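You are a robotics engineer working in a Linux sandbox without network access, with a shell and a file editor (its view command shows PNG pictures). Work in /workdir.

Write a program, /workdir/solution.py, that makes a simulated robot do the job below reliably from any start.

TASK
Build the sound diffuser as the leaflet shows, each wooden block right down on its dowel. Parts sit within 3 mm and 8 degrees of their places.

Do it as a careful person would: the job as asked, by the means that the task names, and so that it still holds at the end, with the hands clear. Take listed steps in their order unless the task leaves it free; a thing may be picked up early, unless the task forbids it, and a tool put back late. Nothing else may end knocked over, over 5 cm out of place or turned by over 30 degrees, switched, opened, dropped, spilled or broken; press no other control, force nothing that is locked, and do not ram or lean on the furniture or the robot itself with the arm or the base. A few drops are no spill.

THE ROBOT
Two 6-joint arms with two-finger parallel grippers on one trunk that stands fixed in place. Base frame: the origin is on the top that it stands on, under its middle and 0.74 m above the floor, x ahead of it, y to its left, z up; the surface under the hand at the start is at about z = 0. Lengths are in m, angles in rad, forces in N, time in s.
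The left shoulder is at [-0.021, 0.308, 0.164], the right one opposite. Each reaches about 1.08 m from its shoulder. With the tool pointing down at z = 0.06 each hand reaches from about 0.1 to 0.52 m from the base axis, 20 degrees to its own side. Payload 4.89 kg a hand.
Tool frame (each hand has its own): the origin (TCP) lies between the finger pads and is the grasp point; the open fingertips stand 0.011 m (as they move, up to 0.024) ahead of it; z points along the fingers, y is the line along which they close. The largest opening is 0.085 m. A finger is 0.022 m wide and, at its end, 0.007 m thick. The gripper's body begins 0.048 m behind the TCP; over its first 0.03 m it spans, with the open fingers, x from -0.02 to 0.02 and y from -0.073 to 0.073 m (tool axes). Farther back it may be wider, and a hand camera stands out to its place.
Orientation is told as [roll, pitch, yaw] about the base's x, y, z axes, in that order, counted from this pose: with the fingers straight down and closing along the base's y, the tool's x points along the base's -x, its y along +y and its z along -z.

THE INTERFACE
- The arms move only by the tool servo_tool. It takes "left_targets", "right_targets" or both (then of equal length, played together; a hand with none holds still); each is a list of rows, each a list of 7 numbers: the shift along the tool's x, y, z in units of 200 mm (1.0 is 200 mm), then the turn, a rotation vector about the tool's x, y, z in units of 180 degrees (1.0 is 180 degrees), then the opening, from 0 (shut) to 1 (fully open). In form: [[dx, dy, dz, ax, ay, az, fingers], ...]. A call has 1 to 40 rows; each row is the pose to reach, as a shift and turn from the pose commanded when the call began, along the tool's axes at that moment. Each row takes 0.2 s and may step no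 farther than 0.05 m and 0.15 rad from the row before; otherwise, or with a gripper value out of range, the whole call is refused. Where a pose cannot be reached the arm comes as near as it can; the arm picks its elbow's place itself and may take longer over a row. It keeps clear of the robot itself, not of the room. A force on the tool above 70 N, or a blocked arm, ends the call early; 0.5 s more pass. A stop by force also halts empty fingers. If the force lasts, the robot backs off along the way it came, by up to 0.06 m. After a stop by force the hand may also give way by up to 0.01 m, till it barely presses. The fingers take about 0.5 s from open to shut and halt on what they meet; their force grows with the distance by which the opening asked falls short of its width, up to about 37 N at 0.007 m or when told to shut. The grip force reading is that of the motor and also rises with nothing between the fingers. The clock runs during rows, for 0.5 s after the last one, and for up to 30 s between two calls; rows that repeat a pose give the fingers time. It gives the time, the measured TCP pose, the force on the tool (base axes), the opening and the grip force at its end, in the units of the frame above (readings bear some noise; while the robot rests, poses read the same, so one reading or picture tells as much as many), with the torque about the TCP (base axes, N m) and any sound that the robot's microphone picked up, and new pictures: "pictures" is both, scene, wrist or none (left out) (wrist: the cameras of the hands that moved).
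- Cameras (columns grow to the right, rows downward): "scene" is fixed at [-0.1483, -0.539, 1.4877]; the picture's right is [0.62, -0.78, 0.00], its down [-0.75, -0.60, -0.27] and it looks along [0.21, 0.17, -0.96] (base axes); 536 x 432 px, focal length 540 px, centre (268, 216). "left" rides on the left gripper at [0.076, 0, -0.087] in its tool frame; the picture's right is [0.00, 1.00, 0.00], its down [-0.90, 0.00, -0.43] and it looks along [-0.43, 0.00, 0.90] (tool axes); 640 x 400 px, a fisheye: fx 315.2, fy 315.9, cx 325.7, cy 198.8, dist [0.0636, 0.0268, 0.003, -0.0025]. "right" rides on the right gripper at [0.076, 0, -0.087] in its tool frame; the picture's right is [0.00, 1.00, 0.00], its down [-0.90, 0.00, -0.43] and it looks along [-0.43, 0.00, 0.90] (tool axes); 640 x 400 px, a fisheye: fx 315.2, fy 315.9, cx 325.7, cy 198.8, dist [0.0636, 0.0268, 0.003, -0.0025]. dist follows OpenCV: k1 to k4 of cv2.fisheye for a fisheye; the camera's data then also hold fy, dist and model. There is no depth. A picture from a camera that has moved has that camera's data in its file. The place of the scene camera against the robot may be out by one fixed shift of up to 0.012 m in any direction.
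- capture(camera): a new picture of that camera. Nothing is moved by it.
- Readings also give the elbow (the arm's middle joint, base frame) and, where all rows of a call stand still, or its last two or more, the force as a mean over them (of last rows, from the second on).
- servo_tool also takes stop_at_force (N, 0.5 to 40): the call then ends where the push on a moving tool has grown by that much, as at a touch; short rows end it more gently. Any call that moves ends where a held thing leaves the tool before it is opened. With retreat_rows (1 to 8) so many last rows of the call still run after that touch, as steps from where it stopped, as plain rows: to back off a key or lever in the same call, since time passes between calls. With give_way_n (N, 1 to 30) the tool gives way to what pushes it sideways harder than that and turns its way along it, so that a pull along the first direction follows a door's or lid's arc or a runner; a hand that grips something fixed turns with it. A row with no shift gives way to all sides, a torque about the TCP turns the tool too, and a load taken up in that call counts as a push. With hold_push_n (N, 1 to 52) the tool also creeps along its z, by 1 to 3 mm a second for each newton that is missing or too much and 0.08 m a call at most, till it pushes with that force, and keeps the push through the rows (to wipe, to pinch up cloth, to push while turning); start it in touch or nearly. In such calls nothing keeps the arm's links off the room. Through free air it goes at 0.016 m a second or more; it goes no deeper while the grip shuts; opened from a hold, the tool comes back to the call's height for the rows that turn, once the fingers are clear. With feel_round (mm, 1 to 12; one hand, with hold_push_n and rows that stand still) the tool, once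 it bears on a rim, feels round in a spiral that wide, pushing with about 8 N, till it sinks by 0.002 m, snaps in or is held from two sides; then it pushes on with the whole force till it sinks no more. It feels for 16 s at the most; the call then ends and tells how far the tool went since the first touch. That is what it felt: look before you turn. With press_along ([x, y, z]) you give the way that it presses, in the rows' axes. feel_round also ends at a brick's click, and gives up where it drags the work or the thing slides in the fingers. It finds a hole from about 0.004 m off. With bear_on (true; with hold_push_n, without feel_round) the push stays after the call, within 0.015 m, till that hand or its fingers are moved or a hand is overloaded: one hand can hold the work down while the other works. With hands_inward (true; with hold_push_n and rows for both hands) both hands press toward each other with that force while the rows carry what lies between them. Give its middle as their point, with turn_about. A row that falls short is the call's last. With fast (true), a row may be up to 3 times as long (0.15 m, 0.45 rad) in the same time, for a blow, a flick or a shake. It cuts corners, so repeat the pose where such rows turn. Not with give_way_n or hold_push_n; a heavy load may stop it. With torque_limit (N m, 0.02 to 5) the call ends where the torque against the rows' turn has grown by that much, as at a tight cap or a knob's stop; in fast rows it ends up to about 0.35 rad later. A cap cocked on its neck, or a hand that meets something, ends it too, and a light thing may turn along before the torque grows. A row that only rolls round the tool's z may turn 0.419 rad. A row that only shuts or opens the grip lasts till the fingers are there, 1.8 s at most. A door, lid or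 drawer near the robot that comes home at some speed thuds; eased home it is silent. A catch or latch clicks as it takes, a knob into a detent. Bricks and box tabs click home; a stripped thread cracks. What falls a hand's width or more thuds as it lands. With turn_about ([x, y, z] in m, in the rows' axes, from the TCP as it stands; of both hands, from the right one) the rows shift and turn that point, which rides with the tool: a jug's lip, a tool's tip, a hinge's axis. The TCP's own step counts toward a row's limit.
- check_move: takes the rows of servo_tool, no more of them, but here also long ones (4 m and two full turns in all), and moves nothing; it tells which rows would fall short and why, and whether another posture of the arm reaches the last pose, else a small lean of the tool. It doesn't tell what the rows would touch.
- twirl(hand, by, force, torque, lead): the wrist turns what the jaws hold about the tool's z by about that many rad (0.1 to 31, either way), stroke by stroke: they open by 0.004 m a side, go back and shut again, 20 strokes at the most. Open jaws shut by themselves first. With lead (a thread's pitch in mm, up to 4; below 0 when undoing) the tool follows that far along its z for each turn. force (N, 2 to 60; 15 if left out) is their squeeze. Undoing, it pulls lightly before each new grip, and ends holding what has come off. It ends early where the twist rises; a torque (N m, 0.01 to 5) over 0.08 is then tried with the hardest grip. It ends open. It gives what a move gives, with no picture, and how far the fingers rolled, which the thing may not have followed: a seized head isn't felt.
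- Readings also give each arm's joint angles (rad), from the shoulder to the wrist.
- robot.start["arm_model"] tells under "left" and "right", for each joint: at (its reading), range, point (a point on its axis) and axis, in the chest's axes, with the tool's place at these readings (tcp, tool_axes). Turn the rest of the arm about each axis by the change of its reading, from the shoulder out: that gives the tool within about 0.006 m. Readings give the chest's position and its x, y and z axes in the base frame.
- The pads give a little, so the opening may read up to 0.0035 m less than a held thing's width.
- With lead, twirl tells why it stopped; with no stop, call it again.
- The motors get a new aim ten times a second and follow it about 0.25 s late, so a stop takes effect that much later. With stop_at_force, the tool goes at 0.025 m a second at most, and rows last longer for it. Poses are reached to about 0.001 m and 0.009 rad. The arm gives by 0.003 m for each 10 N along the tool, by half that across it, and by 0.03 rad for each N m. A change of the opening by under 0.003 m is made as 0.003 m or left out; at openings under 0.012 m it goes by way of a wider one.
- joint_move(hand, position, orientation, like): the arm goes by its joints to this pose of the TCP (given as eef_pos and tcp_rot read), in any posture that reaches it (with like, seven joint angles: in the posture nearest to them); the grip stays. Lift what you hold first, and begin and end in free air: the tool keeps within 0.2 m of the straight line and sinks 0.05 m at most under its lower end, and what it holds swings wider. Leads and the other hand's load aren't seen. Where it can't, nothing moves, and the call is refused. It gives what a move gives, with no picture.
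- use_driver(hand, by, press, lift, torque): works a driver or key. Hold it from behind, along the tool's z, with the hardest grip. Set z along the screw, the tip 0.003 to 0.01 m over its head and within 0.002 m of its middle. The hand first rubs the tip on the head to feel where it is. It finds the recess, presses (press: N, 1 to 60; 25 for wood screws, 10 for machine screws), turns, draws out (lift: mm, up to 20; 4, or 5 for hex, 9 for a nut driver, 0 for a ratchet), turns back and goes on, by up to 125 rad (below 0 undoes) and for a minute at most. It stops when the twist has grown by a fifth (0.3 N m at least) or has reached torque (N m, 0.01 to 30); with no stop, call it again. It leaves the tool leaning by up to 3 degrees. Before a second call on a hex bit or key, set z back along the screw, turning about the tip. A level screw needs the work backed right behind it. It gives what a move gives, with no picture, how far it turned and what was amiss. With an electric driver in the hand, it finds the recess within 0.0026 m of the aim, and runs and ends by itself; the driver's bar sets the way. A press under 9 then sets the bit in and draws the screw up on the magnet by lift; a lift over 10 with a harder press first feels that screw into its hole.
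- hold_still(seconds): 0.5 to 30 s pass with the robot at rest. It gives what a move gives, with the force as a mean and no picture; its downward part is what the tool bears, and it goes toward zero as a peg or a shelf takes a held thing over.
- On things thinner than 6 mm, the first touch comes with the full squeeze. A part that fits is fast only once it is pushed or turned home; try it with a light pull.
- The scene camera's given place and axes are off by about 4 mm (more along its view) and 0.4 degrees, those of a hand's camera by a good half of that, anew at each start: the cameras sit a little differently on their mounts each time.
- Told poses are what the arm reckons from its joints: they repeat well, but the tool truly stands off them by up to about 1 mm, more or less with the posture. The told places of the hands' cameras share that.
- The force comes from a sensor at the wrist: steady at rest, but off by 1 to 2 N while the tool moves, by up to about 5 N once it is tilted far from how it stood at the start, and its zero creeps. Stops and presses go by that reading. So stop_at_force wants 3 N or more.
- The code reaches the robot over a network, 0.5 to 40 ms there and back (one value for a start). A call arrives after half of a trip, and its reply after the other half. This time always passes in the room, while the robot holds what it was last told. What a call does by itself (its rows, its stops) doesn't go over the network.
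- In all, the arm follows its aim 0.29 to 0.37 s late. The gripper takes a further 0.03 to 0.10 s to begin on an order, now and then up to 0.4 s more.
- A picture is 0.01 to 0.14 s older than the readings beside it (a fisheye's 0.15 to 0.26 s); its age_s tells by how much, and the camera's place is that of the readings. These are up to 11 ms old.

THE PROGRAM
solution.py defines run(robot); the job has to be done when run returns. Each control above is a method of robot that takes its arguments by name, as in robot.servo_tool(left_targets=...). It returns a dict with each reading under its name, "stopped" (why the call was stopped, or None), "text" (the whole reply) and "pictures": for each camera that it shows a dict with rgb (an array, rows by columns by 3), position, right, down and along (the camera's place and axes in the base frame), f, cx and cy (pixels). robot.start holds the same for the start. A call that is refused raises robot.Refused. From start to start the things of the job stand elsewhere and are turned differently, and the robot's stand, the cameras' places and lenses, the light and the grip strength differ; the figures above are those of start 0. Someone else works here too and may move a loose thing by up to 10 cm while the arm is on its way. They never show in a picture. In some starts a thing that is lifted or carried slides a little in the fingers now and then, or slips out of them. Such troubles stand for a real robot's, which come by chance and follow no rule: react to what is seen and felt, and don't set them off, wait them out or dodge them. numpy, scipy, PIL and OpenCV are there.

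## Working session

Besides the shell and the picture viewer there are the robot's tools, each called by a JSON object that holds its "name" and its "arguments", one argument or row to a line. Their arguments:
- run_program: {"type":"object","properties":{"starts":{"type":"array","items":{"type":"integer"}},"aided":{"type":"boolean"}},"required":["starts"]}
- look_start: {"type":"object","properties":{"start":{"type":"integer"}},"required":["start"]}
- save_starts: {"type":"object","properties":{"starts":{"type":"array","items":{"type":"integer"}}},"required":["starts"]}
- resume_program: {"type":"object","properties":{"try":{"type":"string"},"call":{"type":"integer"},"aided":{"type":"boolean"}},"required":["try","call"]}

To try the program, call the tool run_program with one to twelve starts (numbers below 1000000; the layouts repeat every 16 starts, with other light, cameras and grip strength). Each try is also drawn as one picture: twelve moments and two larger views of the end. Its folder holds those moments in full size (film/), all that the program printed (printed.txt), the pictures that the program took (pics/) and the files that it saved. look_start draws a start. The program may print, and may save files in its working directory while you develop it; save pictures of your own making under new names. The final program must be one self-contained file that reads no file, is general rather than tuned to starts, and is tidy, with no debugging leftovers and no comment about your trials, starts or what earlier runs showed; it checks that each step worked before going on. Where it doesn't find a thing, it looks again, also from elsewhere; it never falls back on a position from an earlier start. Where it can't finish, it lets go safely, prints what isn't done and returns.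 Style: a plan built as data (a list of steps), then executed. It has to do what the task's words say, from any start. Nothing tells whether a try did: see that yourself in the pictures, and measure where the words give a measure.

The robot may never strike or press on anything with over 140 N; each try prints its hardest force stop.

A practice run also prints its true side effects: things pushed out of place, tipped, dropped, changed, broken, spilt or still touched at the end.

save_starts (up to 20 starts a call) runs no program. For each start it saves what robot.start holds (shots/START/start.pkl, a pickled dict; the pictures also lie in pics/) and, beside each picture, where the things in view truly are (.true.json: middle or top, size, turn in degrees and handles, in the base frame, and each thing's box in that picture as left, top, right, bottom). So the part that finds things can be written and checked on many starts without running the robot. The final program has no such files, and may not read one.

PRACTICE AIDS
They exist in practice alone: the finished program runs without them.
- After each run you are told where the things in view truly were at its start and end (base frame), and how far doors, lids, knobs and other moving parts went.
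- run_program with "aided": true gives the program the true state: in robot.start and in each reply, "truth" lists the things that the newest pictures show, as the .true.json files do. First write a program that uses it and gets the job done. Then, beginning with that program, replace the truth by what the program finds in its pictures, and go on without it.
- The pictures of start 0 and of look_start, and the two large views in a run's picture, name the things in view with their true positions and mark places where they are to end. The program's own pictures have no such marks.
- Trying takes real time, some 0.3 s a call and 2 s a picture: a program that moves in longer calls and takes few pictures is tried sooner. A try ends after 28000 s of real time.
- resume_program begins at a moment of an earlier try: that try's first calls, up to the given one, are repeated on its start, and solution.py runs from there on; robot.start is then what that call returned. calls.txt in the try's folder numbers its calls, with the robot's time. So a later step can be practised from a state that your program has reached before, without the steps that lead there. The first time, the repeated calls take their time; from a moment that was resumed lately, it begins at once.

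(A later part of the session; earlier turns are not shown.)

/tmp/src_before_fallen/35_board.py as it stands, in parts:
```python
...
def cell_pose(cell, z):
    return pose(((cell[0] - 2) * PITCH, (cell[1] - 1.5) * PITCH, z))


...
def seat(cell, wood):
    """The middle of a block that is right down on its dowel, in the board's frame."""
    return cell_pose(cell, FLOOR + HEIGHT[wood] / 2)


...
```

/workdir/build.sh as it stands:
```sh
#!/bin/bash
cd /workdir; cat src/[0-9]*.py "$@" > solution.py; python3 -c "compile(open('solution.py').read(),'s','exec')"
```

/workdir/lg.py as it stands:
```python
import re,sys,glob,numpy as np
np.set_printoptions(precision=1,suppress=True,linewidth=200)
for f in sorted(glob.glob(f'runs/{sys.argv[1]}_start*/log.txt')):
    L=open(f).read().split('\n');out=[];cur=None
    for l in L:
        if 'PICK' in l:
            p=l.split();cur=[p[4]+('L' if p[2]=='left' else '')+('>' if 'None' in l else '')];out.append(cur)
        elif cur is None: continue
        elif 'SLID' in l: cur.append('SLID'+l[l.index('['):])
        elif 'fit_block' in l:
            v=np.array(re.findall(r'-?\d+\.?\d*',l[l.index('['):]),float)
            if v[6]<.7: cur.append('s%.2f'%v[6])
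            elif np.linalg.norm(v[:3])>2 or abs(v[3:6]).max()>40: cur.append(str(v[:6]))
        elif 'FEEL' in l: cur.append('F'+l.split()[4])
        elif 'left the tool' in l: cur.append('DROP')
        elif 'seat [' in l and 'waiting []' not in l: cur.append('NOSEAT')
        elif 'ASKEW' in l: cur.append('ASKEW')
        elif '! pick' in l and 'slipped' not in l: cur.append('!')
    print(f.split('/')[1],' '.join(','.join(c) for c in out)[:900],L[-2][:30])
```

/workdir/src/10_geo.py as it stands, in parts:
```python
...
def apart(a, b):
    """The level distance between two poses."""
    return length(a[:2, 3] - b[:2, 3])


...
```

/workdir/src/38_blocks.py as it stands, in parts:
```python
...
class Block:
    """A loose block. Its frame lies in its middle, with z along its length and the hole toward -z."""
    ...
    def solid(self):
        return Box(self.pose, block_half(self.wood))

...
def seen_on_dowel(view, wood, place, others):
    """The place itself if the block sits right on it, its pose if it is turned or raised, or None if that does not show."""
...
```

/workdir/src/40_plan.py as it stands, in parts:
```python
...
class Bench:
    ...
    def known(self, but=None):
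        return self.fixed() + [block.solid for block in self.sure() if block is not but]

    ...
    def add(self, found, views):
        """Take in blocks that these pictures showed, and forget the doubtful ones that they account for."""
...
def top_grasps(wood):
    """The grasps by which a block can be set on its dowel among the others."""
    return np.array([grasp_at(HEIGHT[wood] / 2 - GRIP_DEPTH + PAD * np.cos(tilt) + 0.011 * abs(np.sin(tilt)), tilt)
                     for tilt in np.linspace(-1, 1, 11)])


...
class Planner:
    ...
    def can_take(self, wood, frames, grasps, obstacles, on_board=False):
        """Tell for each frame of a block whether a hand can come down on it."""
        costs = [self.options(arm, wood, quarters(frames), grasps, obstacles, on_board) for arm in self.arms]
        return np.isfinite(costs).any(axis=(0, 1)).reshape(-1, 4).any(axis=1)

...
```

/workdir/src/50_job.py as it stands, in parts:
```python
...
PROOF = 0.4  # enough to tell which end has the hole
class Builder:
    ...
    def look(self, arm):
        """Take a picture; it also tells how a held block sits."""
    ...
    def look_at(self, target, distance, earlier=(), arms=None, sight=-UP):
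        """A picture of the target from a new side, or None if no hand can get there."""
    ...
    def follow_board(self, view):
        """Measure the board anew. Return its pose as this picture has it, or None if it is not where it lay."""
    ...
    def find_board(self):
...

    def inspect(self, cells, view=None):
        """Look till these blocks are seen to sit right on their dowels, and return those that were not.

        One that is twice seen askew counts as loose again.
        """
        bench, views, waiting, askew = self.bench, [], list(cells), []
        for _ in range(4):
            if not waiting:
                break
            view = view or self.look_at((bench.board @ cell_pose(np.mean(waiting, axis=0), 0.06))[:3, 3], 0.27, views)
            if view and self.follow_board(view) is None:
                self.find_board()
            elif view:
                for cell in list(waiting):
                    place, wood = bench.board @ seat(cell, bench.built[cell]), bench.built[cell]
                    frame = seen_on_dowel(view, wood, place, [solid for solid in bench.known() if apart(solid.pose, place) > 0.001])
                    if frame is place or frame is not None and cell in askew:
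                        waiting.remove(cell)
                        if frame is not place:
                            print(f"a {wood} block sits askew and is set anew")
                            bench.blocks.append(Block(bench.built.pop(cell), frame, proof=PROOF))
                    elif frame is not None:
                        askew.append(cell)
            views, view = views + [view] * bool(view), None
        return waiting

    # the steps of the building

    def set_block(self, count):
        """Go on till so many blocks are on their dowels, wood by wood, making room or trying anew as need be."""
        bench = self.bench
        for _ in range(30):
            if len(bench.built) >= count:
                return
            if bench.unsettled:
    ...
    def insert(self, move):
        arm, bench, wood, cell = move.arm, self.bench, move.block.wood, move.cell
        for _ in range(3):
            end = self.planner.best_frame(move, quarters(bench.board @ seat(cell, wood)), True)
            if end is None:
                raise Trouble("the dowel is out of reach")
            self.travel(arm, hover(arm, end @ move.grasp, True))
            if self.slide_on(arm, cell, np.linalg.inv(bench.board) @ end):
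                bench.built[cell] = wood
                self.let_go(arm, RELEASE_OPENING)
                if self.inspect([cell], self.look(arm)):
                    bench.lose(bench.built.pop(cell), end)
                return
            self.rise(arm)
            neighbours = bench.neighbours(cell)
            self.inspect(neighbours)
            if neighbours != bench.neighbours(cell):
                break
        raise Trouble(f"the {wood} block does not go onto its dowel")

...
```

```bash
cd /workdir; awk '/view 5[2-9] /,/view 67 /' runs/013_start17/log.txt | cut -c1-210 | head -70
```

```text
 485.4   view 52 right (0.1308 0.1859 0.2003 y-60.1) cpu 48
 485.4    lacking [0, 1, 0, 0] missing []
 492.5     fit_block [0.3 0.0 -0.4 mm 1 2 2 mrad] 1.00 23
 492.5   view 53 right (0.1291 0.1853 0.0790 y-60.2) cpu 48
 492.5    lacking [0, 1, 0, 0] missing []
 495.5    lower True h -0.0120 dz -0.2 [0.4 -0.2 -0.1 mm 0 -2 -3 mrad] [-1.4, 1.0, 0.5]
 498.1 PICK right cherry (0.3833 0.3250 0.0275 y57.9) tilt 0.0 -> (0, 2) (0.2890 0.0091 0.0455 y-88.2)
 505.3   view 54 right (0.3836 0.3244 0.2005 y-122.1) cpu 51
 511.9   view 55 right (0.3842 0.3252 0.0925 y-122.1) cpu 51
 514.5    lower False h 0.0000 dz 0.4 [0.4 -0.1 -0.4 mm 2 3 0 mrad] [-0.6, 0.5, 0.9]
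 525.0     fit_block [-0.3 -0.4 -0.5 mm 0 8 -5 mrad] 0.91 32
 525.0   view 56 right (0.2886 0.0084 0.2185 y91.8) cpu 52
 525.0     fit_board [-0.6 0.1 -0.0 mm 0 -1 1 mrad] 0.88 73
 531.3     fit_block [-0.6 -0.4 0.4 mm -0 -11 -1 mrad] 1.00 35
 531.3   view 57 right (0.2894 0.0104 0.1150 y91.8) cpu 52
 531.3     fit_board [0.5 -0.3 -0.0 mm -2 -2 -2 mrad] 0.89 55
 535.1    lower True h -0.0050 dz 0.3 [0.3 -0.4 -0.3 mm -1 -4 5 mrad] [-0.3, 0.8, 1.8]
 538.8   view 58 right (0.2895 0.0094 0.2191 y91.8) cpu 52
 538.8     fit_board [-0.2 0.2 0.1 mm -2 -0 1 mrad] 0.88 159
 538.8     fit_block [0.0 0.0 0.4 mm 0 0 -9 mrad] 1.00 32
 538.8    seat (0, 2) True
 538.8 PICK right cherry (0.1244 0.1938 0.0275 y120.0) tilt 0.0 -> (2, 2) (0.2915 -0.0745 0.0455 y91.8)
 551.0   view 59 right (0.1241 0.1933 0.2011 y-60.0) cpu 54
 557.5   view 60 right (0.1251 0.1932 0.0932 y-60.0) cpu 54
 560.3    lower False h 0.0000 dz -0.4 [0.2 -0.5 0.4 mm -3 -0 1 mrad] [-0.7, 1.0, 0.8]
 566.9     fit_block [0.2 -0.2 -0.1 mm 2 -3 -2 mrad] 0.97 34
 566.9   view 61 right (0.2920 -0.0743 0.2177 y-88.1) cpu 54
 566.9     fit_board [0.4 0.0 0.2 mm -1 -0 -0 mrad] 0.92 133
 573.2     fit_block [-0.4 0.4 0.3 mm 1 2 3 mrad] 0.97 34
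 573.2   view 62 right (0.2925 -0.0748 0.1136 y-88.1) cpu 55
 573.2     fit_board [-0.4 -0.4 0.1 mm -3 -3 1 mrad] 0.92 98
 576.2    lower True h -0.0050 dz 14.0 [0.2 0.4 -14.0 mm 1 -1 -4 mrad] [-0.9, 0.8, 1.6]
 593.5    FEEL cherry dz 14.1 [-1.7 1.1 -14.1 mm 0 -2 14 mrad] 
 594.6     fit_block [-0.1 -0.0 0.2 mm 1 -4 3 mrad] 0.91 32
 594.6   view 63 right (0.2913 -0.0726 0.0892 y-89.2) cpu 55
 611.6    FEEL cherry dz 14.0 [-1.8 -1.1 -14.0 mm 5 -9 15 mrad] 
 612.7     fit_block [-0.2 0.1 -0.1 mm 1 4 1 mrad] 0.91 32
 612.7   view 64 right (0.2930 -0.0725 0.0891 y-89.2) cpu 55
 629.6    FEEL cherry dz 14.2 [-3.6 0.1 -14.2 mm -1 2 13 mrad] 
 630.7     fit_block [0.1 -0.1 -0.1 mm 0 -2 0 mrad] 0.91 32
 630.7   view 65 right (0.2919 -0.0705 0.0893 y-89.1) cpu 55
 637.5     fit_block [-0.4 -0.2 -0.5 mm -1 -2 -6 mrad] 0.89 31
 637.5   view 66 right (0.2919 -0.0747 0.2155 y-177.4) cpu 55
 637.5     fit_board [-0.1 0.3 -0.2 mm -3 1 -1 mrad] 0.69 122
 643.6     fit_block [-0.0 -0.3 0.5 mm -2 7 -2 mrad] 1.00 35
 643.6   view 67 right (0.2920 -0.0749 0.1138 y-177.4) cpu 55
```

```bash
cd /workdir; python3 - <<'E'
s=open('src/50_job.py').read()
a=s.index("    def inspect(self");b=s.index("    # the steps of the building")
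s=s[:a]+'''    def inspect(self, cells, view=None):
        """Look till these blocks are seen to sit right on their dowels, and return those that were not.

        Any block that is twice seen askew counts as loose again, if a hand can get at it.
        """
        bench, views, waiting, askew = self.bench, [], set(cells), set()
        for _ in range(4):
            if not waiting:
                break
            view = view or self.look_at((bench.board @ cell_pose(np.mean(list(waiting), axis=0), 0.06))[:3, 3], 0.27, views)
            if view and self.follow_board(view) is None:
                self.find_board()
            elif view:
                for cell, wood in list(bench.built.items()):
                    place = bench.board @ seat(cell, wood)
                    others = [solid for solid in bench.known() if apart(solid.pose, place) > 0.001]
                    frame = seen_on_dowel(view, wood, place, others)
                    if frame is place:
                        waiting.discard(cell)
                    elif frame is not None and cell in askew and self.planner.can_take(wood, frame, top_grasps(wood), others)[0]:
                        print(f"a {wood} block sits askew and is set anew")
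                        bench.blocks.append(Block(bench.built.pop(cell), frame, proof=PROOF))
                        waiting.discard(cell)
                    elif frame is not None:
                        askew.add(cell)
                        waiting.add(cell)
            views, view = views + [view] * bool(view), None
        return waiting

'''+s[b:]
s=s.replace("if self.inspect([cell], self.look(arm)):","if cell in self.inspect([cell], self.look(arm)):")
open('src/50_job.py','w').write(s)
s=open('lg.py').read()
s=s.replace("'waiting []'","'waiting set()'")
open('lg.py','w').write(s)
E
./build.sh src/dbg.py && echo ok
```

```text
ok
```

{"name": "run_program", "arguments": {
  "starts": [32,33,35,36,37,38]
}}

```text
start 32: the program ran to its end; ended at 1065 s after 389 calls; force stops 0; side effects: none; picture: runs/015_start32/film.png
truly, at the start (base frame, m): dowel board middle [0.297, -0.32, 0.016], turned -90.0 degrees; padauk block middle [0.365, -0.75, 0.04], turned -115.0 degrees; maple block middle [0.275, -0.697, 0.015], turned 2.0 degrees; walnut block middle [0.419, -0.678, 0.053], turned -107.0 degrees; cherry block middle [0.188, -0.74, 0.028], turned 96.0 degrees; padauk block middle [0.299, -0.585, 0.04], turned -106.0 degrees; cherry block middle [0.189, -0.579, 0.028], turned -79.0 degrees; walnut block middle [0.397, -0.595, 0.053], turned -77.0 degrees; cherry block middle [0.308, 0.133, 0.028], turned 60.0 degrees; padauk block middle [0.331, -0.498, 0.04], turned -69.0 degrees; maple block middle [0.219, -0.489, 0.015], turned 132.0 degrees; walnut block middle [0.407, -0.525, 0.053], turned -95.0 degrees; maple block middle [0.103, 0.045, 0.015], turned 19.0 degrees; padauk block middle [0.303, 0.04, 0.04], turned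 31.0 degrees; maple block middle [0.225, 0.006, 0.015], turned -66.0 degrees; walnut block middle [0.421, -0.064, 0.053], turned -95.0 degrees
truly, at the end (base frame, m): dowel board middle [0.296, -0.319, 0.016], turned -91.0 degrees; padauk block middle [0.369, -0.236, 0.058], turned 179.0 degrees; maple block middle [0.369, -0.279, 0.033], turned -92.0 degrees; walnut block middle [0.419, -0.678, 0.053], turned -107.0 degrees; cherry block middle [0.327, -0.235, 0.046], turned -2.0 degrees; padauk block middle [0.366, -0.405, 0.058], turned -1.0 degrees; cherry block middle [0.366, -0.362, 0.046], turned 88.0 degrees; walnut block middle [0.397, -0.595, 0.053], turned -77.0 degrees; cherry block middle [0.325, -0.319, 0.046], turned -92.0 degrees; padauk block middle [0.185, -0.008, 0.02], turned 135.0 degrees; maple block middle [0.282, -0.36, 0.033], turned 179.0 degrees; walnut block middle [0.407, -0.525, 0.053], turned -95.0 degrees; maple block middle [0.285, -0.277, 0.033], turned -2.0 degrees; padauk block middle [0.325, -0.361, 0.058], turned -91.0 degrees; maple block middle [0.244, -0.234, 0.033], turned 178.0 degrees; walnut block middle [0.421, -0.064, 0.053], turned -95.0 degrees
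solution.py:1842: RuntimeWarning: invalid value encountered in arccos
  wrap(Builder,'pick',before=lambda s,m:L('PICK',m.arm.side,m.block.wood,S(m.block),'lean %.2f'%np.arccos(-(m.start@m.grasp)[2,2]),'->',m.cell,P(m.end),'z%.0f'%m.end[2,2]))
the maple block slipped from the fingers; trying anew
the padauk block slipped from the fingers; trying anew
k in sorted((judge_block(view, *guess, known, 0.003) for guess in guesses), key=lambda block: -block.merit):
                         ~~~~~~~~~~~^^^^^^^^^^^^^^^^^^^^^^^^^^^^
  File "solution.py", line 780, in judge_block
    fit = fit_outline(view, level, block_outline(solid, into(level, view.eye)), [solid], others, (reach, reach, 0, 0, 0, 30 * reach))
                                   ~~~~~~~~~~~~~^^^^^^^^^^^^^^^^^^^^^^^^^^^^^^
  File "solution.py", line 504, in block_outline
    return np.concatenate(edges)
           ~~~~~~~~~~~~~~^^^^^^^
ValueError: need at least one array to concatenate

start 33: the program ran to its end; ended at 1204 s after 459 calls; force stops 0; side effects: none; picture: runs/015_start33/film.png
truly, at the start (base frame, m): dowel board middle [0.265, -0.077, 0.016], turned -88.0 degrees; padauk block middle [0.375, -0.496, 0.04], turned -52.0 degrees; maple block middle [0.164, -0.319, 0.015], turned 117.0 degrees; walnut block middle [0.448, -0.381, 0.053], turned -97.0 degrees; cherry block middle [0.26, -0.586, 0.028], turned 76.0 degrees; padauk block middle [0.26, -0.307, 0.04], turned -92.0 degrees; cherry block middle [0.053, -0.304, 0.028], turned -101.0 degrees; walnut block middle [0.334, -0.341, 0.053], turned -91.0 degrees; cherry block middle [0.383, 0.324, 0.028], turned -123.0 degrees; padauk block middle [0.279, -0.232, 0.04], turned -84.0 degrees; maple block middle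 [0.111, -0.245, 0.015], turned -112.0 degrees; walnut block middle [0.376, -0.273, 0.053], turned -74.0 degrees; maple block middle [0.277, 0.343, 0.015], turned -65.0 degrees; padauk block middle [0.254, 0.257, 0.04], turned -83.0 degrees; maple block middle [0.047, 0.196, 0.015], turned -112.0 degrees; walnut block middle [0.354, 0.193, 0.053], turned -58.0 degrees
truly, at the end (base frame, m): dowel board middle [0.263, -0.08, 0.016], turned -88.0 degrees; padauk block middle [0.331, 0.006, 0.058], turned -88.0 degrees; maple block middle [0.295, -0.163, 0.033], turned 2.0 degrees; walnut block middle [0.247, 0.003, 0.071], turned -88.0 degrees; cherry block middle [0.289, 0.005, 0.046], turned -89.0 degrees; padauk block middle [0.336, -0.162, 0.058], turned -178.0 degrees; cherry block middle [0.208, -0.082, 0.046], turned 2.0 degrees; walnut block middle [0.334, -0.078, 0.071], turned -178.0 degrees; cherry block middle [0.292, -0.079, 0.046], turned 92.0 degrees; padauk block middle [0.25, -0.081, 0.058], turned -178.0 degrees; maple block middle [0.251, -0.123, 0.033], turned -88.0 degrees; walnut block middle [0.209, -0.124, 0.071], turned -179.0 degrees; maple block middle [0.248, -0.039, 0.033], turned 91.0 degrees; padauk block middle [0.207, -0.04, 0.058], turned -178.0 degrees; maple block middle [0.332, -0.036, 0.033], turned 91.0 degrees; walnut block middle [0.29, -0.037, 0.071], turned 92.0 degrees
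solution.py:1842: RuntimeWarning: invalid value encountered in arccos
  wrap(Builder,'pick',before=lambda s,m:L('PICK',m.arm.side,m.block.wood,S(m.block),'lean %.2f'%np.arccos(-(m.start@m.grasp)[2,2]),'->',m.cell,P(m.end),'z%.0f'%m.end[2,2]))
The diffuser is built.

start 35: the program ran to its end; ended at 462 s after 166 calls; force stops 0; side effects: none; picture: runs/015_start35/film.png
truly, at the start (base frame, m): dowel board middle [0.268, -0.4, 0.016], turned -93.0 degrees; padauk block middle [0.33, -0.878, 0.04], turned -88.0 degrees; maple block middle [0.042, -0.715, 0.015], turned -43.0 degrees; walnut block middle [0.276, -0.781, 0.053], turned -128.0 degrees; cherry block middle [0.092, -0.825, 0.028], turned 179.0 degrees; padauk block middle [0.297, -0.698, 0.04], turned -75.0 degrees; cherry block middle [0.178, -0.663, 0.028], turned -90.0 degrees; walnut block middle [0.372, -0.687, 0.053], turned -87.0 degrees; cherry block middle [0.41, 0.026, 0.028], turned -112.0 degrees; padauk block middle [0.245, -0.604, 0.04], turned -71.0 degrees; maple block middle [0.109, -0.532, 0.015], turned -22.0 degrees; walnut block middle [0.362, -0.577, 0.053], turned -97.0 degrees; maple block middle [0.181, 0.005, 0.015], turned -93.0 degrees; padauk block middle [0.413, -0.07, 0.04], turned 88.0 degrees; maple block middle [0.257, -0.123, 0.015], turned -102.0 degrees; walnut block middle [0.432, -0.168, 0.053], turned -78.0 degrees
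truly, at the end (base frame, m): dowel board middle [0.268, -0.399, 0.016], turned -93.0 degrees; padauk block middle [0.33, -0.878, 0.04], turned -88.0 degrees; maple block middle [0.341, -0.361, 0.033], turned 177.0 degrees; walnut block middle [0.276, -0.781, 0.053], turned -128.0 degrees; cherry block middle [0.092, -0.825, 0.028], turned 179.0 degrees; padauk block middle [0.297, -0.698, 0.04], turned -75.0 degrees; cherry block middle [0.178, -0.663, 0.028], turned -90.0 degrees; walnut block middle [0.372, -0.687, 0.053], turned -87.0 degrees; cherry block middle [0.41, 0.026, 0.028], turned -112.0 degrees; padauk block middle [0.222, -0.068, 0.04], turned -90.0 degrees; maple block middle [0.109, -0.532, 0.015], turned -22.0 degrees; walnut block middle [0.362, -0.577, 0.053], turned -97.0 degrees; maple block middle [0.293, -0.484, 0.033], turned -3.0 degrees; padauk block middle [0.413, -0.07, 0.04], turned 88.0 degrees; maple block middle [0.217, -0.313, 0.033], turned -93.0 degrees; walnut block middle [0.432, -0.168, 0.053], turned -78.0 degrees
a pose is out of the right arm's reach; trying anew
a pose is out of the right arm's reach; trying anew
a pose is out of the right arm's reach; trying anew
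a pose is out of the right arm's reach; trying anew
a pose is out of the right arm's reach; trying anew
a pose is out of the right arm's reach; trying anew
Stopped: no block can be brought to the next dowel. Not done: set maple block 5; set cherry block 1; set cherry block 2; set cherry block 3; set cherry block 4; set cherry block 5; set padauk block 1; set padauk block 2; set padauk block 3; set padauk block 4; set padauk block 5; set walnut block 1; set walnut block 2; set walnut block 3; set walnut block 4; set walnut block 5; look the diffuser over.

start 36: the program ran to its end; ended at 1135 s after 419 calls; force stops 0; side effects: none; picture: runs/015_start36/film.png
truly, at the start (base frame, m): dowel board middle [0.32, -0.325, 0.016], turned -82.0 degrees; padauk block middle [0.335, -0.792, 0.04], turned 118.0 degrees; maple block middle [0.053, -0.677, 0.015], turned 130.0 degrees; walnut block middle [0.408, -0.665, 0.053], turned -149.0 degrees; cherry block middle [0.226, -0.762, 0.028], turned 81.0 degrees; padauk block middle [0.341, -0.596, 0.04], turned -86.0 degrees; cherry block middle [0.152, -0.592, 0.028], turned -116.0 degrees; walnut block middle [0.487, -0.572, 0.053], turned -78.0 degrees; cherry block middle [0.344, 0.12, 0.028], turned -97.0 degrees; padauk block middle [0.252, -0.493, 0.04], turned -81.0 degrees; maple block middle [0.249, -0.561, 0.015], turned -108.0 degrees; walnut block middle [0.418, -0.497, 0.053], turned -107.0 degrees; maple block middle [0.199, 0.104, 0.015], turned -28.0 degrees; padauk block middle [0.329, 0.036, 0.04], turned -93.0 degrees; maple block middle [0.191, -0.018, 0.015], turned -118.0 degrees; walnut block middle [0.39, -0.028, 0.053], turned -63.0 degrees
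truly, at the end (base frame, m): dowel board middle [0.319, -0.321, 0.016], turned -83.0 degrees; padauk block middle [0.378, -0.229, 0.058], turned 8.0 degrees; maple block middle [0.384, -0.27, 0.033], turned 97.0 degrees; walnut block middle [0.389, -0.312, 0.071], turned -84.0 degrees; cherry block middle [0.394, -0.354, 0.046], turned 8.0 degrees; padauk block middle [0.399, -0.395, 0.058], turned -172.0 degrees; cherry block middle [0.337, -0.234, 0.046], turned 7.0 degrees; walnut block middle [0.342, -0.276, 0.071], turned -173.0 degrees; cherry block middle [0.347, -0.317, 0.046], turned -173.0 degrees; padauk block middle [0.353, -0.359, 0.058], turned 98.0 degrees; maple block middle [0.358, -0.401, 0.033], turned 97.0 degrees; walnut block middle [0.295, -0.24, 0.071], turned -172.0 degrees; maple block middle [0.311, -0.365, 0.033], turned -172.0 degrees; padauk block middle [0.306, -0.323, 0.058], turned -172.0 degrees; maple block middle [0.301, -0.282, 0.033], turned 97.0 degrees; walnut block middle [0.316, -0.406, 0.071], turned -82.0 degrees
solution.py:1842: RuntimeWarning: invalid value encountered in arccos
  wrap(Builder,'pick',before=lambda s,m:L('PICK',m.arm.side,m.block.wood,S(m.block),'lean %.2f'%np.arccos(-(m.start@m.grasp)[2,2]),'->',m.cell,P(m.end),'z%.0f'%m.end[2,2]))
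The diffuser is built.

start 37: the program ran to its end; ended at 1281 s after 460 calls; force stops 0; side effects: none; picture: runs/015_start37/film.png
truly, at the start (base frame, m): dowel board middle [0.305, -0.428, 0.016], turned 101.0 degrees; padauk block middle [0.289, -0.837, 0.04], turned -122.0 degrees; maple block middle [0.193, -0.713, 0.015], turned -123.0 degrees; walnut block middle [0.482, -0.658, 0.053], turned -116.0 degrees; cherry block middle [0.09, -0.737, 0.028], turned 87.0 degrees; padauk block middle [0.286, -0.674, 0.04], turned -92.0 degrees; cherry block middle [0.123, -0.583, 0.028], turned -99.0 degrees; walnut block middle [0.361, -0.68, 0.053], turned -76.0 degrees; cherry block middle [0.325, 0.031, 0.028], turned -161.0 degrees; padauk block middle [0.296, -0.618, 0.04], turned -91.0 degrees; maple block middle [0.214, -0.604, 0.015], turned -82.0 degrees; walnut block middle [0.371, -0.601, 0.053], turned -61.0 degrees; maple block middle [0.087, -0.092, 0.015], turned 19.0 degrees; padauk block middle [0.336, -0.08, 0.04], turned -105.0 degrees; maple block middle [0.182, -0.082, 0.015], turned -124.0 degrees; walnut block middle [0.383, -0.164, 0.053], turned -110.0 degrees
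truly, at the end (base frame, m): dowel board middle [0.307, -0.427, 0.016], turned 102.0 degrees; padauk block middle [0.37, -0.457, 0.058], turned 102.0 degrees; maple block middle [0.379, -0.498, 0.033], turned -78.0 degrees; walnut block middle [0.338, -0.507, 0.071], turned -168.0 degrees; cherry block middle [0.361, -0.416, 0.046], turned -169.0 degrees; padauk block middle [0.27, -0.393, 0.058], turned 9.0 degrees; cherry block middle [0.343, -0.334, 0.046], turned -78.0 degrees; walnut block middle [0.302, -0.342, 0.071], turned 12.0 degrees; cherry block middle [0.279, -0.433, 0.046], turned -78.0 degrees; padauk block middle [0.256, -0.525, 0.058], turned 13.0 degrees; maple block middle [0.311, -0.384, 0.033], turned -167.0 degrees; walnut block middle [0.288, -0.475, 0.071], turned 13.0 degrees; maple block middle [0.329, -0.466, 0.033], turned 12.0 degrees; padauk block middle [0.32, -0.425, 0.058], turned 12.0 degrees; maple block middle [0.247, -0.484, 0.033], turned 13.0 degrees; walnut block middle [0.238, -0.443, 0.071], turned 13.0 degrees
the left camera could not be calibrated
solution.py:1842: RuntimeWarning: invalid value encountered in arccos
  wrap(Builder,'pick',before=lambda s,m:L('PICK',m.arm.side,m.block.wood,S(m.block),'lean %.2f'%np.arccos(-(m.start@m.grasp)[2,2]),'->',m.cell,P(m.end),'z%.0f'%m.end[2,2]))
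The diffuser is built.

start 38: the program ran to its end; ended at 1036 s after 411 calls; force stops 0; side effects: none; picture: runs/015_start38/film.png
truly, at the start (base frame, m): dowel board middle [0.254, -0.064, 0.016], turned -86.0 degrees; padauk block middle [0.319, -0.436, 0.04], turned -22.0 degrees; maple block middle [0.199, -0.431, 0.015], turned -79.0 degrees; walnut block middle [0.426, -0.422, 0.053], turned -109.0 degrees; cherry block middle [0.283, -0.548, 0.028], turned -23.0 degrees; padauk block middle [0.37, -0.349, 0.04], turned -172.0 degrees; cherry block middle [0.152, -0.326, 0.028], turned -64.0 degrees; walnut block middle [0.464, -0.325, 0.053], turned -113.0 degrees; cherry block middle [0.307, 0.352, 0.028], turned -72.0 degrees; padauk block middle [0.289, -0.276, 0.04], turned -147.0 degrees; maple block middle [0.165, -0.251, 0.015], turned -99.0 degrees; walnut block middle [0.373, -0.228, 0.053], turned -92.0 degrees; maple block middle [0.113, 0.275, 0.015], turned -73.0 degrees; padauk block middle [0.368, 0.198, 0.04], turned -116.0 degrees; maple block middle [0.267, 0.27, 0.015], turned 163.0 degrees; walnut block middle [0.436, 0.217, 0.053], turned -81.0 degrees
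truly, at the end (base frame, m): dowel board middle [0.254, -0.064, 0.016], turned -86.0 degrees; padauk block middle [0.318, 0.026, 0.058], turned -86.0 degrees; maple block middle [0.289, -0.145, 0.033], turned -86.0 degrees; walnut block middle [0.28, -0.02, 0.071], turned -86.0 degrees; cherry block middle [0.276, 0.023, 0.046], turned -175.0 degrees; padauk block middle [0.195, -0.026, 0.058], turned -86.0 degrees; cherry block middle [0.206, -0.151, 0.046], turned -85.0 degrees; walnut block middle [0.325, -0.058, 0.071], turned 94.0 degrees; cherry block middle [0.283, -0.061, 0.046], turned 94.0 degrees; padauk block middle [0.241, -0.064, 0.058], turned -176.0 degrees; maple block middle [0.244, -0.107, 0.033], turned -86.0 degrees; walnut block middle [0.247, -0.148, 0.071], turned -176.0 degrees; maple block middle [0.192, 0.016, 0.033], turned 94.0 degrees; padauk block middle [0.331, -0.142, 0.058], turned -85.0 degrees; maple block middle [0.322, -0.016, 0.033], turned 5.0 degrees; walnut block middle [0.234, 0.019, 0.071], turned -85.0 degrees
solution.py:1842: RuntimeWarning: invalid value encountered in arccos
  wrap(Builder,'pick',before=lambda s,m:L('PICK',m.arm.side,m.block.wood,S(m.block),'lean %.2f'%np.arccos(-(m.start@m.grasp)[2,2]),'->',m.cell,P(m.end),'z%.0f'%m.end[2,2]))
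The diffuser is built.
```

```bash
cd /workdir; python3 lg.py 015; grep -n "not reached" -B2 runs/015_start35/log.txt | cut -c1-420
```

```text
015_start32 m m m m,DROP m~> m~> m p> m,[-0.5  0.3 -3.2 -0.   2.  -1. ],SLID[-0.5 0.3 -3.2 mm -0 2 -1 mrad],[ 0.1 -0.  -3.3 -0.   3.   2. ],SLID[0.1 -0.0 -3.3 mm -0 3 2 mrad],F-0.4 c c c c c p p,s0.63,[ 1.7  0.8 -5.8 -0.  11.   0. ],SLID[1.6 0.8 -5.8 mm -1 11 -3 mrad] p p,DROP p~L> 1064.8 END cpu 117
015_start33 m,[  0.6   0.3   2.1   1.  -16.    2. ],F-0.7 m m m c> m> m c c,[ 1.2  0.6  1.8 -2.  -2.   3. ] c c cL p p p p p,F0.1 w w w w w 1204.2 END cpu 112
015_start35 m m m m,! m m>,! p> m>,! m>,! m>,! m>,!  462.4 END cpu 40
015_start36 m,F-2.3 m m m mL c c c c c p p p p p w,F-1.0 w,[-10.1   0.2   1.3  -0.  253.   -0. ],s0.36,s0.31,s0.56,s0.62,s0.25,s0.23,[-10.8  -0.1   1.1  -0.  250.   -0. ],s0.39,s0.39,s0.56,s0.47,s0.26,s0.23 w w w,ASKEW 1135.0 END cpu 102
015_start37 m,F-3.4 m,[ -2.   -0.3   1.   -0.  253.   -0. ],s0.68,s0.68,s0.66,s0.63,s0.64,s0.58,[ -2.2   0.    0.6   0.  219.    0. ],[   1.1    0.     0.    -0.  -277.     0. ],s0.53,s0.39,s0.62,s0.45 m m,F-1.7 m,[ -1.7   0.2   0.3   0.  175.   -0. ],s0.45,s0.48,s0.62,s0.66,s0.60,s0.50,[-1.3  0.8  1.6  0.  11.   0. ],[ -2.1   0.3   0.6  -0.  161.   -0. ],s0.60,s0.60,s0.53,s0.53,s0.65,s0.55 c,F-2.6 c c c c,F-0.3 p,[ -8.1  -0.2   1.2  -0.  254.   -0. ],s0.47,s0.44,s0.44,s0.26,s0.26,s0.33 p p,F-1.6 p,F-1.4 p w w,[ 1.9 -0.2 -1.1  0.   4.  -4. ],[-12.   -0.2   1.2  -0.  244.    0. ],s0.33,s0.31,s0.19,s0.20,s0.29,s0.32 w,[-11.7   0.2   1.   -0.  241.    0. ],s0.24,s0.25,s0.21,s0.21,s0.29,s0.29 w,F-1.5,ASKEW w 1281.0 END cpu 113
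015_start38 m m m mL m c c c c c p p p p p w w,F-0.2 w w,ASKEW w,ASKEW 1036.3 END cpu 102
103- 338.6   planned maple (1, 1) 2.46 cpu 30
104- 338.6 PICK right maple m (0.110 -0.532 0.015 z1.00) m0.88/d0.44/p1.2 lean 0.60 -> (1, 1) (0.2571 -0.3555 0.0330 y-2.7) z1
105: 344.9    not reached (0.1167 -0.5348 0.0349 y157.9) right hand would fall short: row 1 (row 1: the arm would meet the robot's body; short by 0.028 m and 0.0 rad; no clear posture reaches the last pose from here)
--
122- 384.1   planned maple (3, 1) 2.37 cpu 34
123- 384.1 PICK right maple m (0.110 -0.532 0.015 z1.00) m0.88/d0.44/p1.2 lean 1.00 -> None (0.0423 -0.6671 0.0150 y180.0) z1
124: 390.2    not reached (0.1052 -0.5426 0.0315 y67.9) right hand would fall short: row 1 (row 1: the arm would meet the robot's body; short by 0.021 m and 0.0 rad; no clear posture reaches the last pose from here; it does with the tool turned by [0.105, 0.262, 0.436] rad about the base axes)
--
137- 432.0   planned maple (3, 1) 1.30 cpu 38
138- 432.0 PICK right maple m (0.110 -0.532 0.015 z1.00) m0.88/d0.44/p1.2 lean 0.60 -> None (0.4023 -0.8471 0.0150 y-150.0) z1
139: 441.9    not reached (0.1167 -0.5348 0.0349 y-22.1) right hand would fall short: row 1 (row 1: the arm would meet the robot's body; short by 0.031 m and 0.0 rad; no clear posture reaches the last pose from here)
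--
141- 442.8   planned maple (3, 1) 1.78 cpu 39
142- 442.8 PICK right maple m (0.110 -0.532 0.015 z1.00) m0.88/d0.44/p1.2 lean 0.80 -> None (0.0423 -0.6671 0.0150 y0.0) z1
143: 444.6    not reached (0.1187 -0.5356 0.0337 y-22.1) right hand would fall short: row 1 (row 1: the arm would meet the robot's body; short by 0.024 m and 0.0 rad; no clear posture reaches the last pose from here; it does with the tool turned by [0.332, -0.14, -0.384] rad about the base axes)
--
145- 445.5   planned maple (3, 1) 1.92 cpu 39
146- 445.5 PICK right maple m (0.110 -0.532 0.015 z1.00) m0.88/d0.44/p1.2 lean 0.80 -> None (0.0423 -0.6671 0.0150 y180.0) z1
147: 454.1    not reached (0.1187 -0.5356 0.0337 y157.9) right hand would fall short: row 1 (row 1: the arm would meet the robot's body; short by 0.024 m and 0.0 rad; no clear posture reaches the last pose from here; it does with the tool turned by [0.332, -0.14, -0.384] rad about the base axes)
--
149- 455.1   planned maple (3, 1) 2.55 cpu 40
150- 455.1 PICK right maple m (0.110 -0.532 0.015 z1.00) m0.88/d0.44/p1.2 lean 1.00 -> None (0.0423 -0.6671 0.0150 y180.0) z1
151: 456.7    not reached (0.1202 -0.5362 0.0315 y157.9) right hand would fall short: row 1 (row 1: the arm would meet the robot's body; short by 0.02 m and 0.0 rad; no clear posture reaches the last pose from here; it does with the tool turned by [0.332, 0.262, -0.314] rad about the base axes)
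```

```bash
cd /workdir; grep -v "fit_b\|lower\|planned" runs/015_start32/log.txt | awk '/LOST/{c=1} c' | cut -c1-260 | head -150
```

```text
 364.1 LOST maple (0.1938 -0.0304 0.1918 y-57.4)
 369.5   view 36 right (0.3126 -0.2511 0.2124 y-89.6) cpu 36
 376.4   view 37 right (0.2510 -0.2411 0.2234 y150.0) cpu 37
 376.4    seat 3 waiting set()
 380.1   view 38 right (0.2359 -0.0829 0.2431 y149.9) cpu 38
 380.1    new ['c (0.085 -0.136 0.027 z1.00) m0.88/d0.36/p0.0', 'p (0.304 0.038 0.040 z1.00) m0.88/d0.35/p0.0', 'c (0.308 0.132 0.027 z1.00) m0.86/d0.40/p0.0', 'm (0.136 -0.008 0.015 z1.00) m0.76/d0.36/p0.0']
 380.1    lacking [0, 1, 1, 0] missing ['c? (0.336 -0.082 0.027 z1.00) m0.92/d0.39/p1.2', 'p? (0.330 -0.161 0.040 z1.00) m0.87/d0.39/p1.2']
 380.1    fallen ['cherry', 'padauk'] [] cpu 43
 394.0   view 39 right (0.3390 -0.0874 0.2840 y-60.1) cpu 43
 394.0    new ['c (0.336 -0.082 0.027 z1.00) m0.93/d0.36/p0.0', 'p (0.330 -0.161 0.040 z1.00) m0.87/d0.35/p0.0']
 394.0    lacking [0, 0, 0, 0] missing []
 394.0    fallen [] [] cpu 45
 394.0    hole m~ (0.136 -0.008 0.015 z-1.00) m0.76/d0.36/p1.2
 394.0 PICK right maple m~ (0.136 -0.008 0.015 z-1.00) m0.76/d0.36/p1.2 lean 0.59 -> None (0.1453 0.1188 0.0200 y-60.0) z0
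 399.9   view 40 right (0.1415 -0.0189 0.1741 y-65.0) cpu 45
 406.7   view 41 right (0.1419 -0.0185 0.0642 y-64.5) cpu 46
 421.2   view 42 right (0.1524 0.1059 0.1758 y120.0) cpu 46
 428.4   view 43 right (0.1508 0.1065 0.0532 y120.4) cpu 47
 435.2   view 44 right (0.1510 0.1065 0.1757 y120.3) cpu 47
 435.2    hole m~ (0.145 0.120 0.020 z0.00) m0.00/d0.27/p0.4
 435.2 PICK right maple m~ (0.145 0.120 0.020 z0.00) m0.00/d0.27/p0.4 lean 0.59 -> None (0.1453 0.1188 0.0150 y-60.0) z1
 441.6   view 45 right (0.1384 0.1315 0.1823 y120.0) cpu 48
 448.3   view 46 right (0.1392 0.1313 0.0741 y120.5) cpu 48
 459.0   view 47 right (0.1546 0.1022 0.1703 y120.0) cpu 48
 466.2   view 48 right (0.1531 0.1041 0.0471 y120.3) cpu 49
 473.0   view 49 right (0.1530 0.1041 0.1702 y120.2) cpu 49
 473.0 PICK right maple m (0.144 0.119 0.015 z1.00) m0.00/d0.27/p1.2 lean 0.00 -> (1, 1) (0.2842 -0.2792 0.0330 y-90.0) z1
 481.1   view 50 right (0.1442 0.1195 0.1758 y-150.4) cpu 51
 487.7   view 51 right (0.1443 0.1198 0.0672 y-150.4) cpu 51
 499.2   view 52 right (0.2836 -0.2787 0.1933 y90.1) cpu 52
 505.5   view 53 right (0.2837 -0.2781 0.0888 y90.1) cpu 52
 513.2   view 54 right (0.2836 -0.2782 0.1945 y89.6) cpu 52
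 513.2    seat [(1, 1)] waiting set()
 513.2 PICK right padauk p (0.331 -0.499 0.040 z1.00) m0.86/d0.39/p1.2 lean 0.00 -> None (0.2053 -0.0612 0.0400 y0.0) z1
 521.1   view 55 right (0.3318 -0.4997 0.2251 y-160.0) cpu 54
 528.2   view 56 right (0.3306 -0.4979 0.1179 y-159.5) cpu 54
 539.1   view 57 right (0.2058 -0.0615 0.2258 y180.0) cpu 55
 546.4   view 58 right (0.2036 -0.0612 0.1030 y-179.5) cpu 55
 553.1   view 59 right (0.2046 -0.0615 0.2257 y-179.5) cpu 56
 553.1 PICK right maple m (0.219 -0.489 0.015 z1.00) m0.81/d0.30/p1.2 lean 0.60 -> (3, 1) (0.2842 -0.3627 0.0330 y89.8) z1
 559.4   view 60 right (0.2699 -0.4421 0.1781 y-138.3) cpu 58
 566.6   view 61 right (0.2359 -0.4744 0.0703 y-137.8) cpu 58
 575.7    SLID [-0.5 0.3 -3.2 mm -0 2 -1 mrad]
 575.7   view 62 right (0.2850 -0.3547 0.1961 y-90.1) cpu 58
 581.9    SLID [0.1 -0.0 -3.3 mm -0 3 2 mrad]
 581.9   view 63 right (0.2848 -0.3552 0.0945 y-89.8) cpu 59
 603.1    FEEL maple dz -0.4 [-1.9 2.3 -0.8 mm -13 5 15 mrad] 
 607.7   view 64 right (0.2829 -0.3515 0.2009 y-90.1) cpu 59
 607.7    seat [(3, 1)] waiting set()
 607.7 PICK right cherry c (0.188 -0.740 0.028 z1.00) m0.98/d0.24/p1.2 lean 0.00 -> (0, 2) (0.3278 -0.2364 0.0455 y-91.4) z1
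 616.4   view 65 right (0.1873 -0.7401 0.2000 y-173.9) cpu 62
 622.9   view 66 right (0.1872 -0.7395 0.0933 y-174.4) cpu 62
 634.2   view 67 right (0.3284 -0.2368 0.2189 y88.6) cpu 63
 640.5   view 68 right (0.3272 -0.2349 0.1143 y88.3) cpu 63
 648.2   view 69 right (0.3271 -0.2352 0.2183 y88.3) cpu 63
 648.2    seat [(0, 2)] waiting set()
 648.2 PICK right cherry c (0.190 -0.579 0.028 z1.00) m0.94/d0.19/p1.2 lean 0.20 -> (3, 3) (0.3668 -0.3630 0.0455 y-91.4) z1
 660.0   view 70 right (0.1899 -0.5830 0.2019 y-78.9) cpu 66
 666.7   view 71 right (0.1887 -0.5824 0.0950 y-78.9) cpu 66
 680.9   view 72 right (0.3671 -0.3605 0.2205 y88.7) cpu 67
 687.3   view 73 right (0.3664 -0.3600 0.1150 y88.8) cpu 67
 695.0   view 74 right (0.3662 -0.3594 0.2206 y88.2) cpu 67
 695.0    seat [(3, 3)] waiting set()
 695.0 PICK right cherry c (0.308 0.132 0.027 z1.00) m0.86/d0.40/p0.8 lean 0.00 -> (2, 2) (0.3260 -0.3203 0.0455 y-91.5) z1
 705.7   view 75 right (0.3086 0.1315 0.2001 y-119.6) cpu 69
 712.4   view 76 right (0.3085 0.1328 0.0928 y-120.1) cpu 70
 726.3   view 77 right (0.3252 -0.3197 0.2189 y88.7) cpu 70
 731.6   view 78 right (0.3250 -0.3205 0.1391 y88.2) cpu 70
 741.0   view 79 right (0.3245 -0.3203 0.2186 y88.2) cpu 71
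 741.0    seat [(2, 2)] waiting set()
 741.0 PICK right cherry c (0.085 -0.136 0.027 z1.00) m0.88/d0.36/p1.2 lean 0.20 -> (2, 0) (0.2416 -0.3181 0.0455 y-91.5) z1
 754.8   view 80 right (0.0879 -0.1379 0.2028 y-23.1) cpu 73
 761.4   view 81 right (0.0872 -0.1372 0.0946 y-23.1) cpu 73
 778.7   view 82 right (0.2418 -0.3152 0.2195 y88.5) cpu 74
 785.0   view 83 right (0.2418 -0.3147 0.1159 y88.5) cpu 74
 792.8   view 84 right (0.2407 -0.3155 0.2199 y88.5) cpu 74
 792.8    seat [(2, 0)] waiting set()
 792.8 PICK right cherry c (0.336 -0.082 0.027 z1.00) m0.93/d0.36/p0.8 lean 0.60 -> (4, 0) (0.2399 -0.4021 0.0455 y-1.4) z1
 806.9   view 85 right (0.3292 -0.0805 0.2029 y-7.1) cpu 75
 813.9   view 86 right (0.3277 -0.0811 0.0955 y-6.2) cpu 76
 828.6   view 87 right (0.2472 -0.4018 0.2211 y178.4) cpu 77
 834.9   view 88 right (0.2471 -0.4028 0.1155 y178.6) cpu 77
 842.7   view 89 right (0.2481 -0.4012 0.2209 y178.8) cpu 77
 842.7    seat [(4, 0)] waiting set()
 842.7 PICK right padauk p (0.365 -0.751 0.040 z1.00) m0.74/d0.38/p0.9 lean 0.00 -> (0, 3) (0.3697 -0.2378 0.0580 y-1.5) z1
 850.9   view 90 right (0.3656 -0.7521 0.2260 y-116.7) cpu 80
 857.5   view 91 right (0.3646 -0.7510 0.1175 y-115.2) cpu 80
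 868.3   view 92 right (0.3701 -0.2381 0.2420 y178.7) cpu 81
 873.5   view 93 right (0.3684 -0.2371 0.1650 y178.7) cpu 81
 882.9   view 94 right (0.3693 -0.2367 0.2447 y178.7) cpu 81
 882.9    seat [(0, 3)] waiting set()
 882.9 PICK right padauk p (0.299 -0.585 0.040 z1.00) m0.84/d0.18/p1.2 lean 0.00 -> (4, 3) (0.3652 -0.4052 0.0580 y-91.4) z1
 895.9   view 95 right (0.2979 -0.5846 0.2262 y-17.1) cpu 84
 902.6   view 96 right (0.2984 -0.5857 0.1177 y-16.1) cpu 84
 913.9    SLID [1.6 0.8 -5.8 mm -1 11 -3 mrad]
 913.9   view 97 right (0.3650 -0.4052 0.2432 y88.6) cpu 85
 919.2   view 98 right (0.3651 -0.4034 0.1686 y88.5) cpu 85
 928.5   view 99 right (0.3648 -0.4033 0.2492 y88.5) cpu 85
 928.5    seat [(4, 3)] waiting set()
 928.5 PICK right padauk p (0.304 0.040 0.040 z1.00) m0.88/d0.15/p1.2 lean 0.00 -> (3, 2) (0.3245 -0.3621 0.0580 y-91.4) z1
 937.2   view 100 right (0.3046 0.0399 0.2252 y-148.6) cpu 88
 943.9   view 101 right (0.3038 0.0388 0.1175 y-148.6) cpu 88
 955.6   view 102 right (0.3246 -0.3617 0.2434 y88.6) cpu 88
 959.9   view 103 right (0.3240 -0.3614 0.1898 y88.6) cpu 88
 971.0   view 104 right (0.3244 -0.3614 0.2445 y88.6) cpu 89
 971.0    seat [(3, 2)] waiting set()
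 971.0 PICK right padauk p (0.205 -0.061 0.040 z1.00) m0.00/d0.28/p1.2 lean 0.00 -> (2, 1) (0.2835 -0.3197 0.0580 y-1.3) z1
 978.1   view 105 right (0.2050 -0.0614 0.2266 y-179.3) cpu 90
 984.7   view 106 right (0.2047 -0.0606 0.1177 y-179.3) cpu 91
 991.4    stop (0.2637 -0.1475 0.2392 y-179.8) [-0.9, -0.1, 0.3] 0.0301 stopped in row 4 (right hand): the held thing left the tool; the commanded pose is now the measured one []
 991.4   ! travel the padauk block slipped from the fingers
 991.4   ! insert the padauk block slipped from the fingers
 991.4 LOST padauk (0.2637 -0.1475 0.2392 y-179.8)
 998.1   view 107 right (0.3129 -0.3325 0.2221 y90.0) cpu 91
1005.6   view 108 right (0.2900 -0.3992 0.2229 y-149.7) cpu 92
1005.6    seat 13 waiting set()
1011.0   view 109 right (0.2594 -0.1683 0.2534 y-89.8) cpu 94
1011.0    new ['w (0.407 -0.142 0.052 z1.00) m0.88/d0.35/p0.0', 'p (0.330 -0.161 0.040 z1.00) m0.87/d0.33/p0.0']
1011.0    lacking [0, 0, 1, 1] missing ['w? (0.420 -0.066 0.052 z1.00) m0.78/d0.18/p1.2', 'p? (0.264 -0.147 0.040 z1.00) m0.00/d1.00/p0.0']
1011.0    fallen ['walnut', 'padauk'] ['w~? (0.066 -0.298 0.173 z-0.65) m0.55/d0.28/p0.0'] cpu 101
1035.4   view 110 left (0.4478 -0.1148 0.2047 y120.2) cpu 101
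1035.4    new ['w (0.421 -0.064 0.052 z1.00) m0.76/d0.27/p0.0']
1035.4    lacking [0, 0, 1, 0] missing ['p? (0.264 -0.147 0.040 z1.00) m0.00/d1.00/p0.0']
1035.4    fallen ['padauk'] [] cpu 106
1043.6   view 111 left (0.2996 -0.1272 0.2532 y89.8) cpu 106
1043.6    lacking [0, 0, 1, 0] missing ['p? (0.264 -0.147 0.040 z1.00) m0.00/d1.00/p0.0']
1043.6    fallen ['padauk'] ['p~ (0.185 -0.007 0.020 z0.00) m0.79/d0.37/p0.0'] cpu 112
1043.6    hole p~ (0.185 -0.007 0.020 z0.00) m0.79/d0.37/p0.7
1043.6 PICK left padauk p~ (0.185 -0.007 0.020 z0.00) m0.79/d0.37/p0.7 lean 0.59 -> None (0.2053 -0.0012 0.0400 y30.0) z1
1058.2   view 112 left (0.1874 -0.0079 0.1823 y134.8) cpu 116
1064.8   view 113 left (0.1866 -0.0086 0.0733 y134.8) cpu 116
1064.8 Traceback (most recent call last):
  File "solution.py", line 1860, in run
    try: _run(robot)
         ~~~~^^^^^^^
  File "solution.py", line 1794, in run
    if carry_out(survey) and carry_out(building_steps(builder)):
                             ~~~~~~~~~^^^^^^^^^^^^^^^^^^^^^^^^^
  File "solution.py", line 1780, in carry_out
    action(*arguments)
    ~~~~~~^^^^^^^^^^^^
  File "solution.py", line 1636, in set_block
    self.make(self.planner.next_move(wood, self.planner.next_cell(wood)))
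    ~~~~~~~~~^^^^^^^^^^^^^^^^^^^^^^^^^^^^^^^^^^^^^^^^^^^^^^^^^^^^^^^^^^^^
  File "solution.py", line 1644, in make
    self.pick(move)
    ~~~~~~~~~^^^^^^
  File "solution.py", line 1813, in g
    try: r=f(*a,**k)
           ~^^^^^^^^
```

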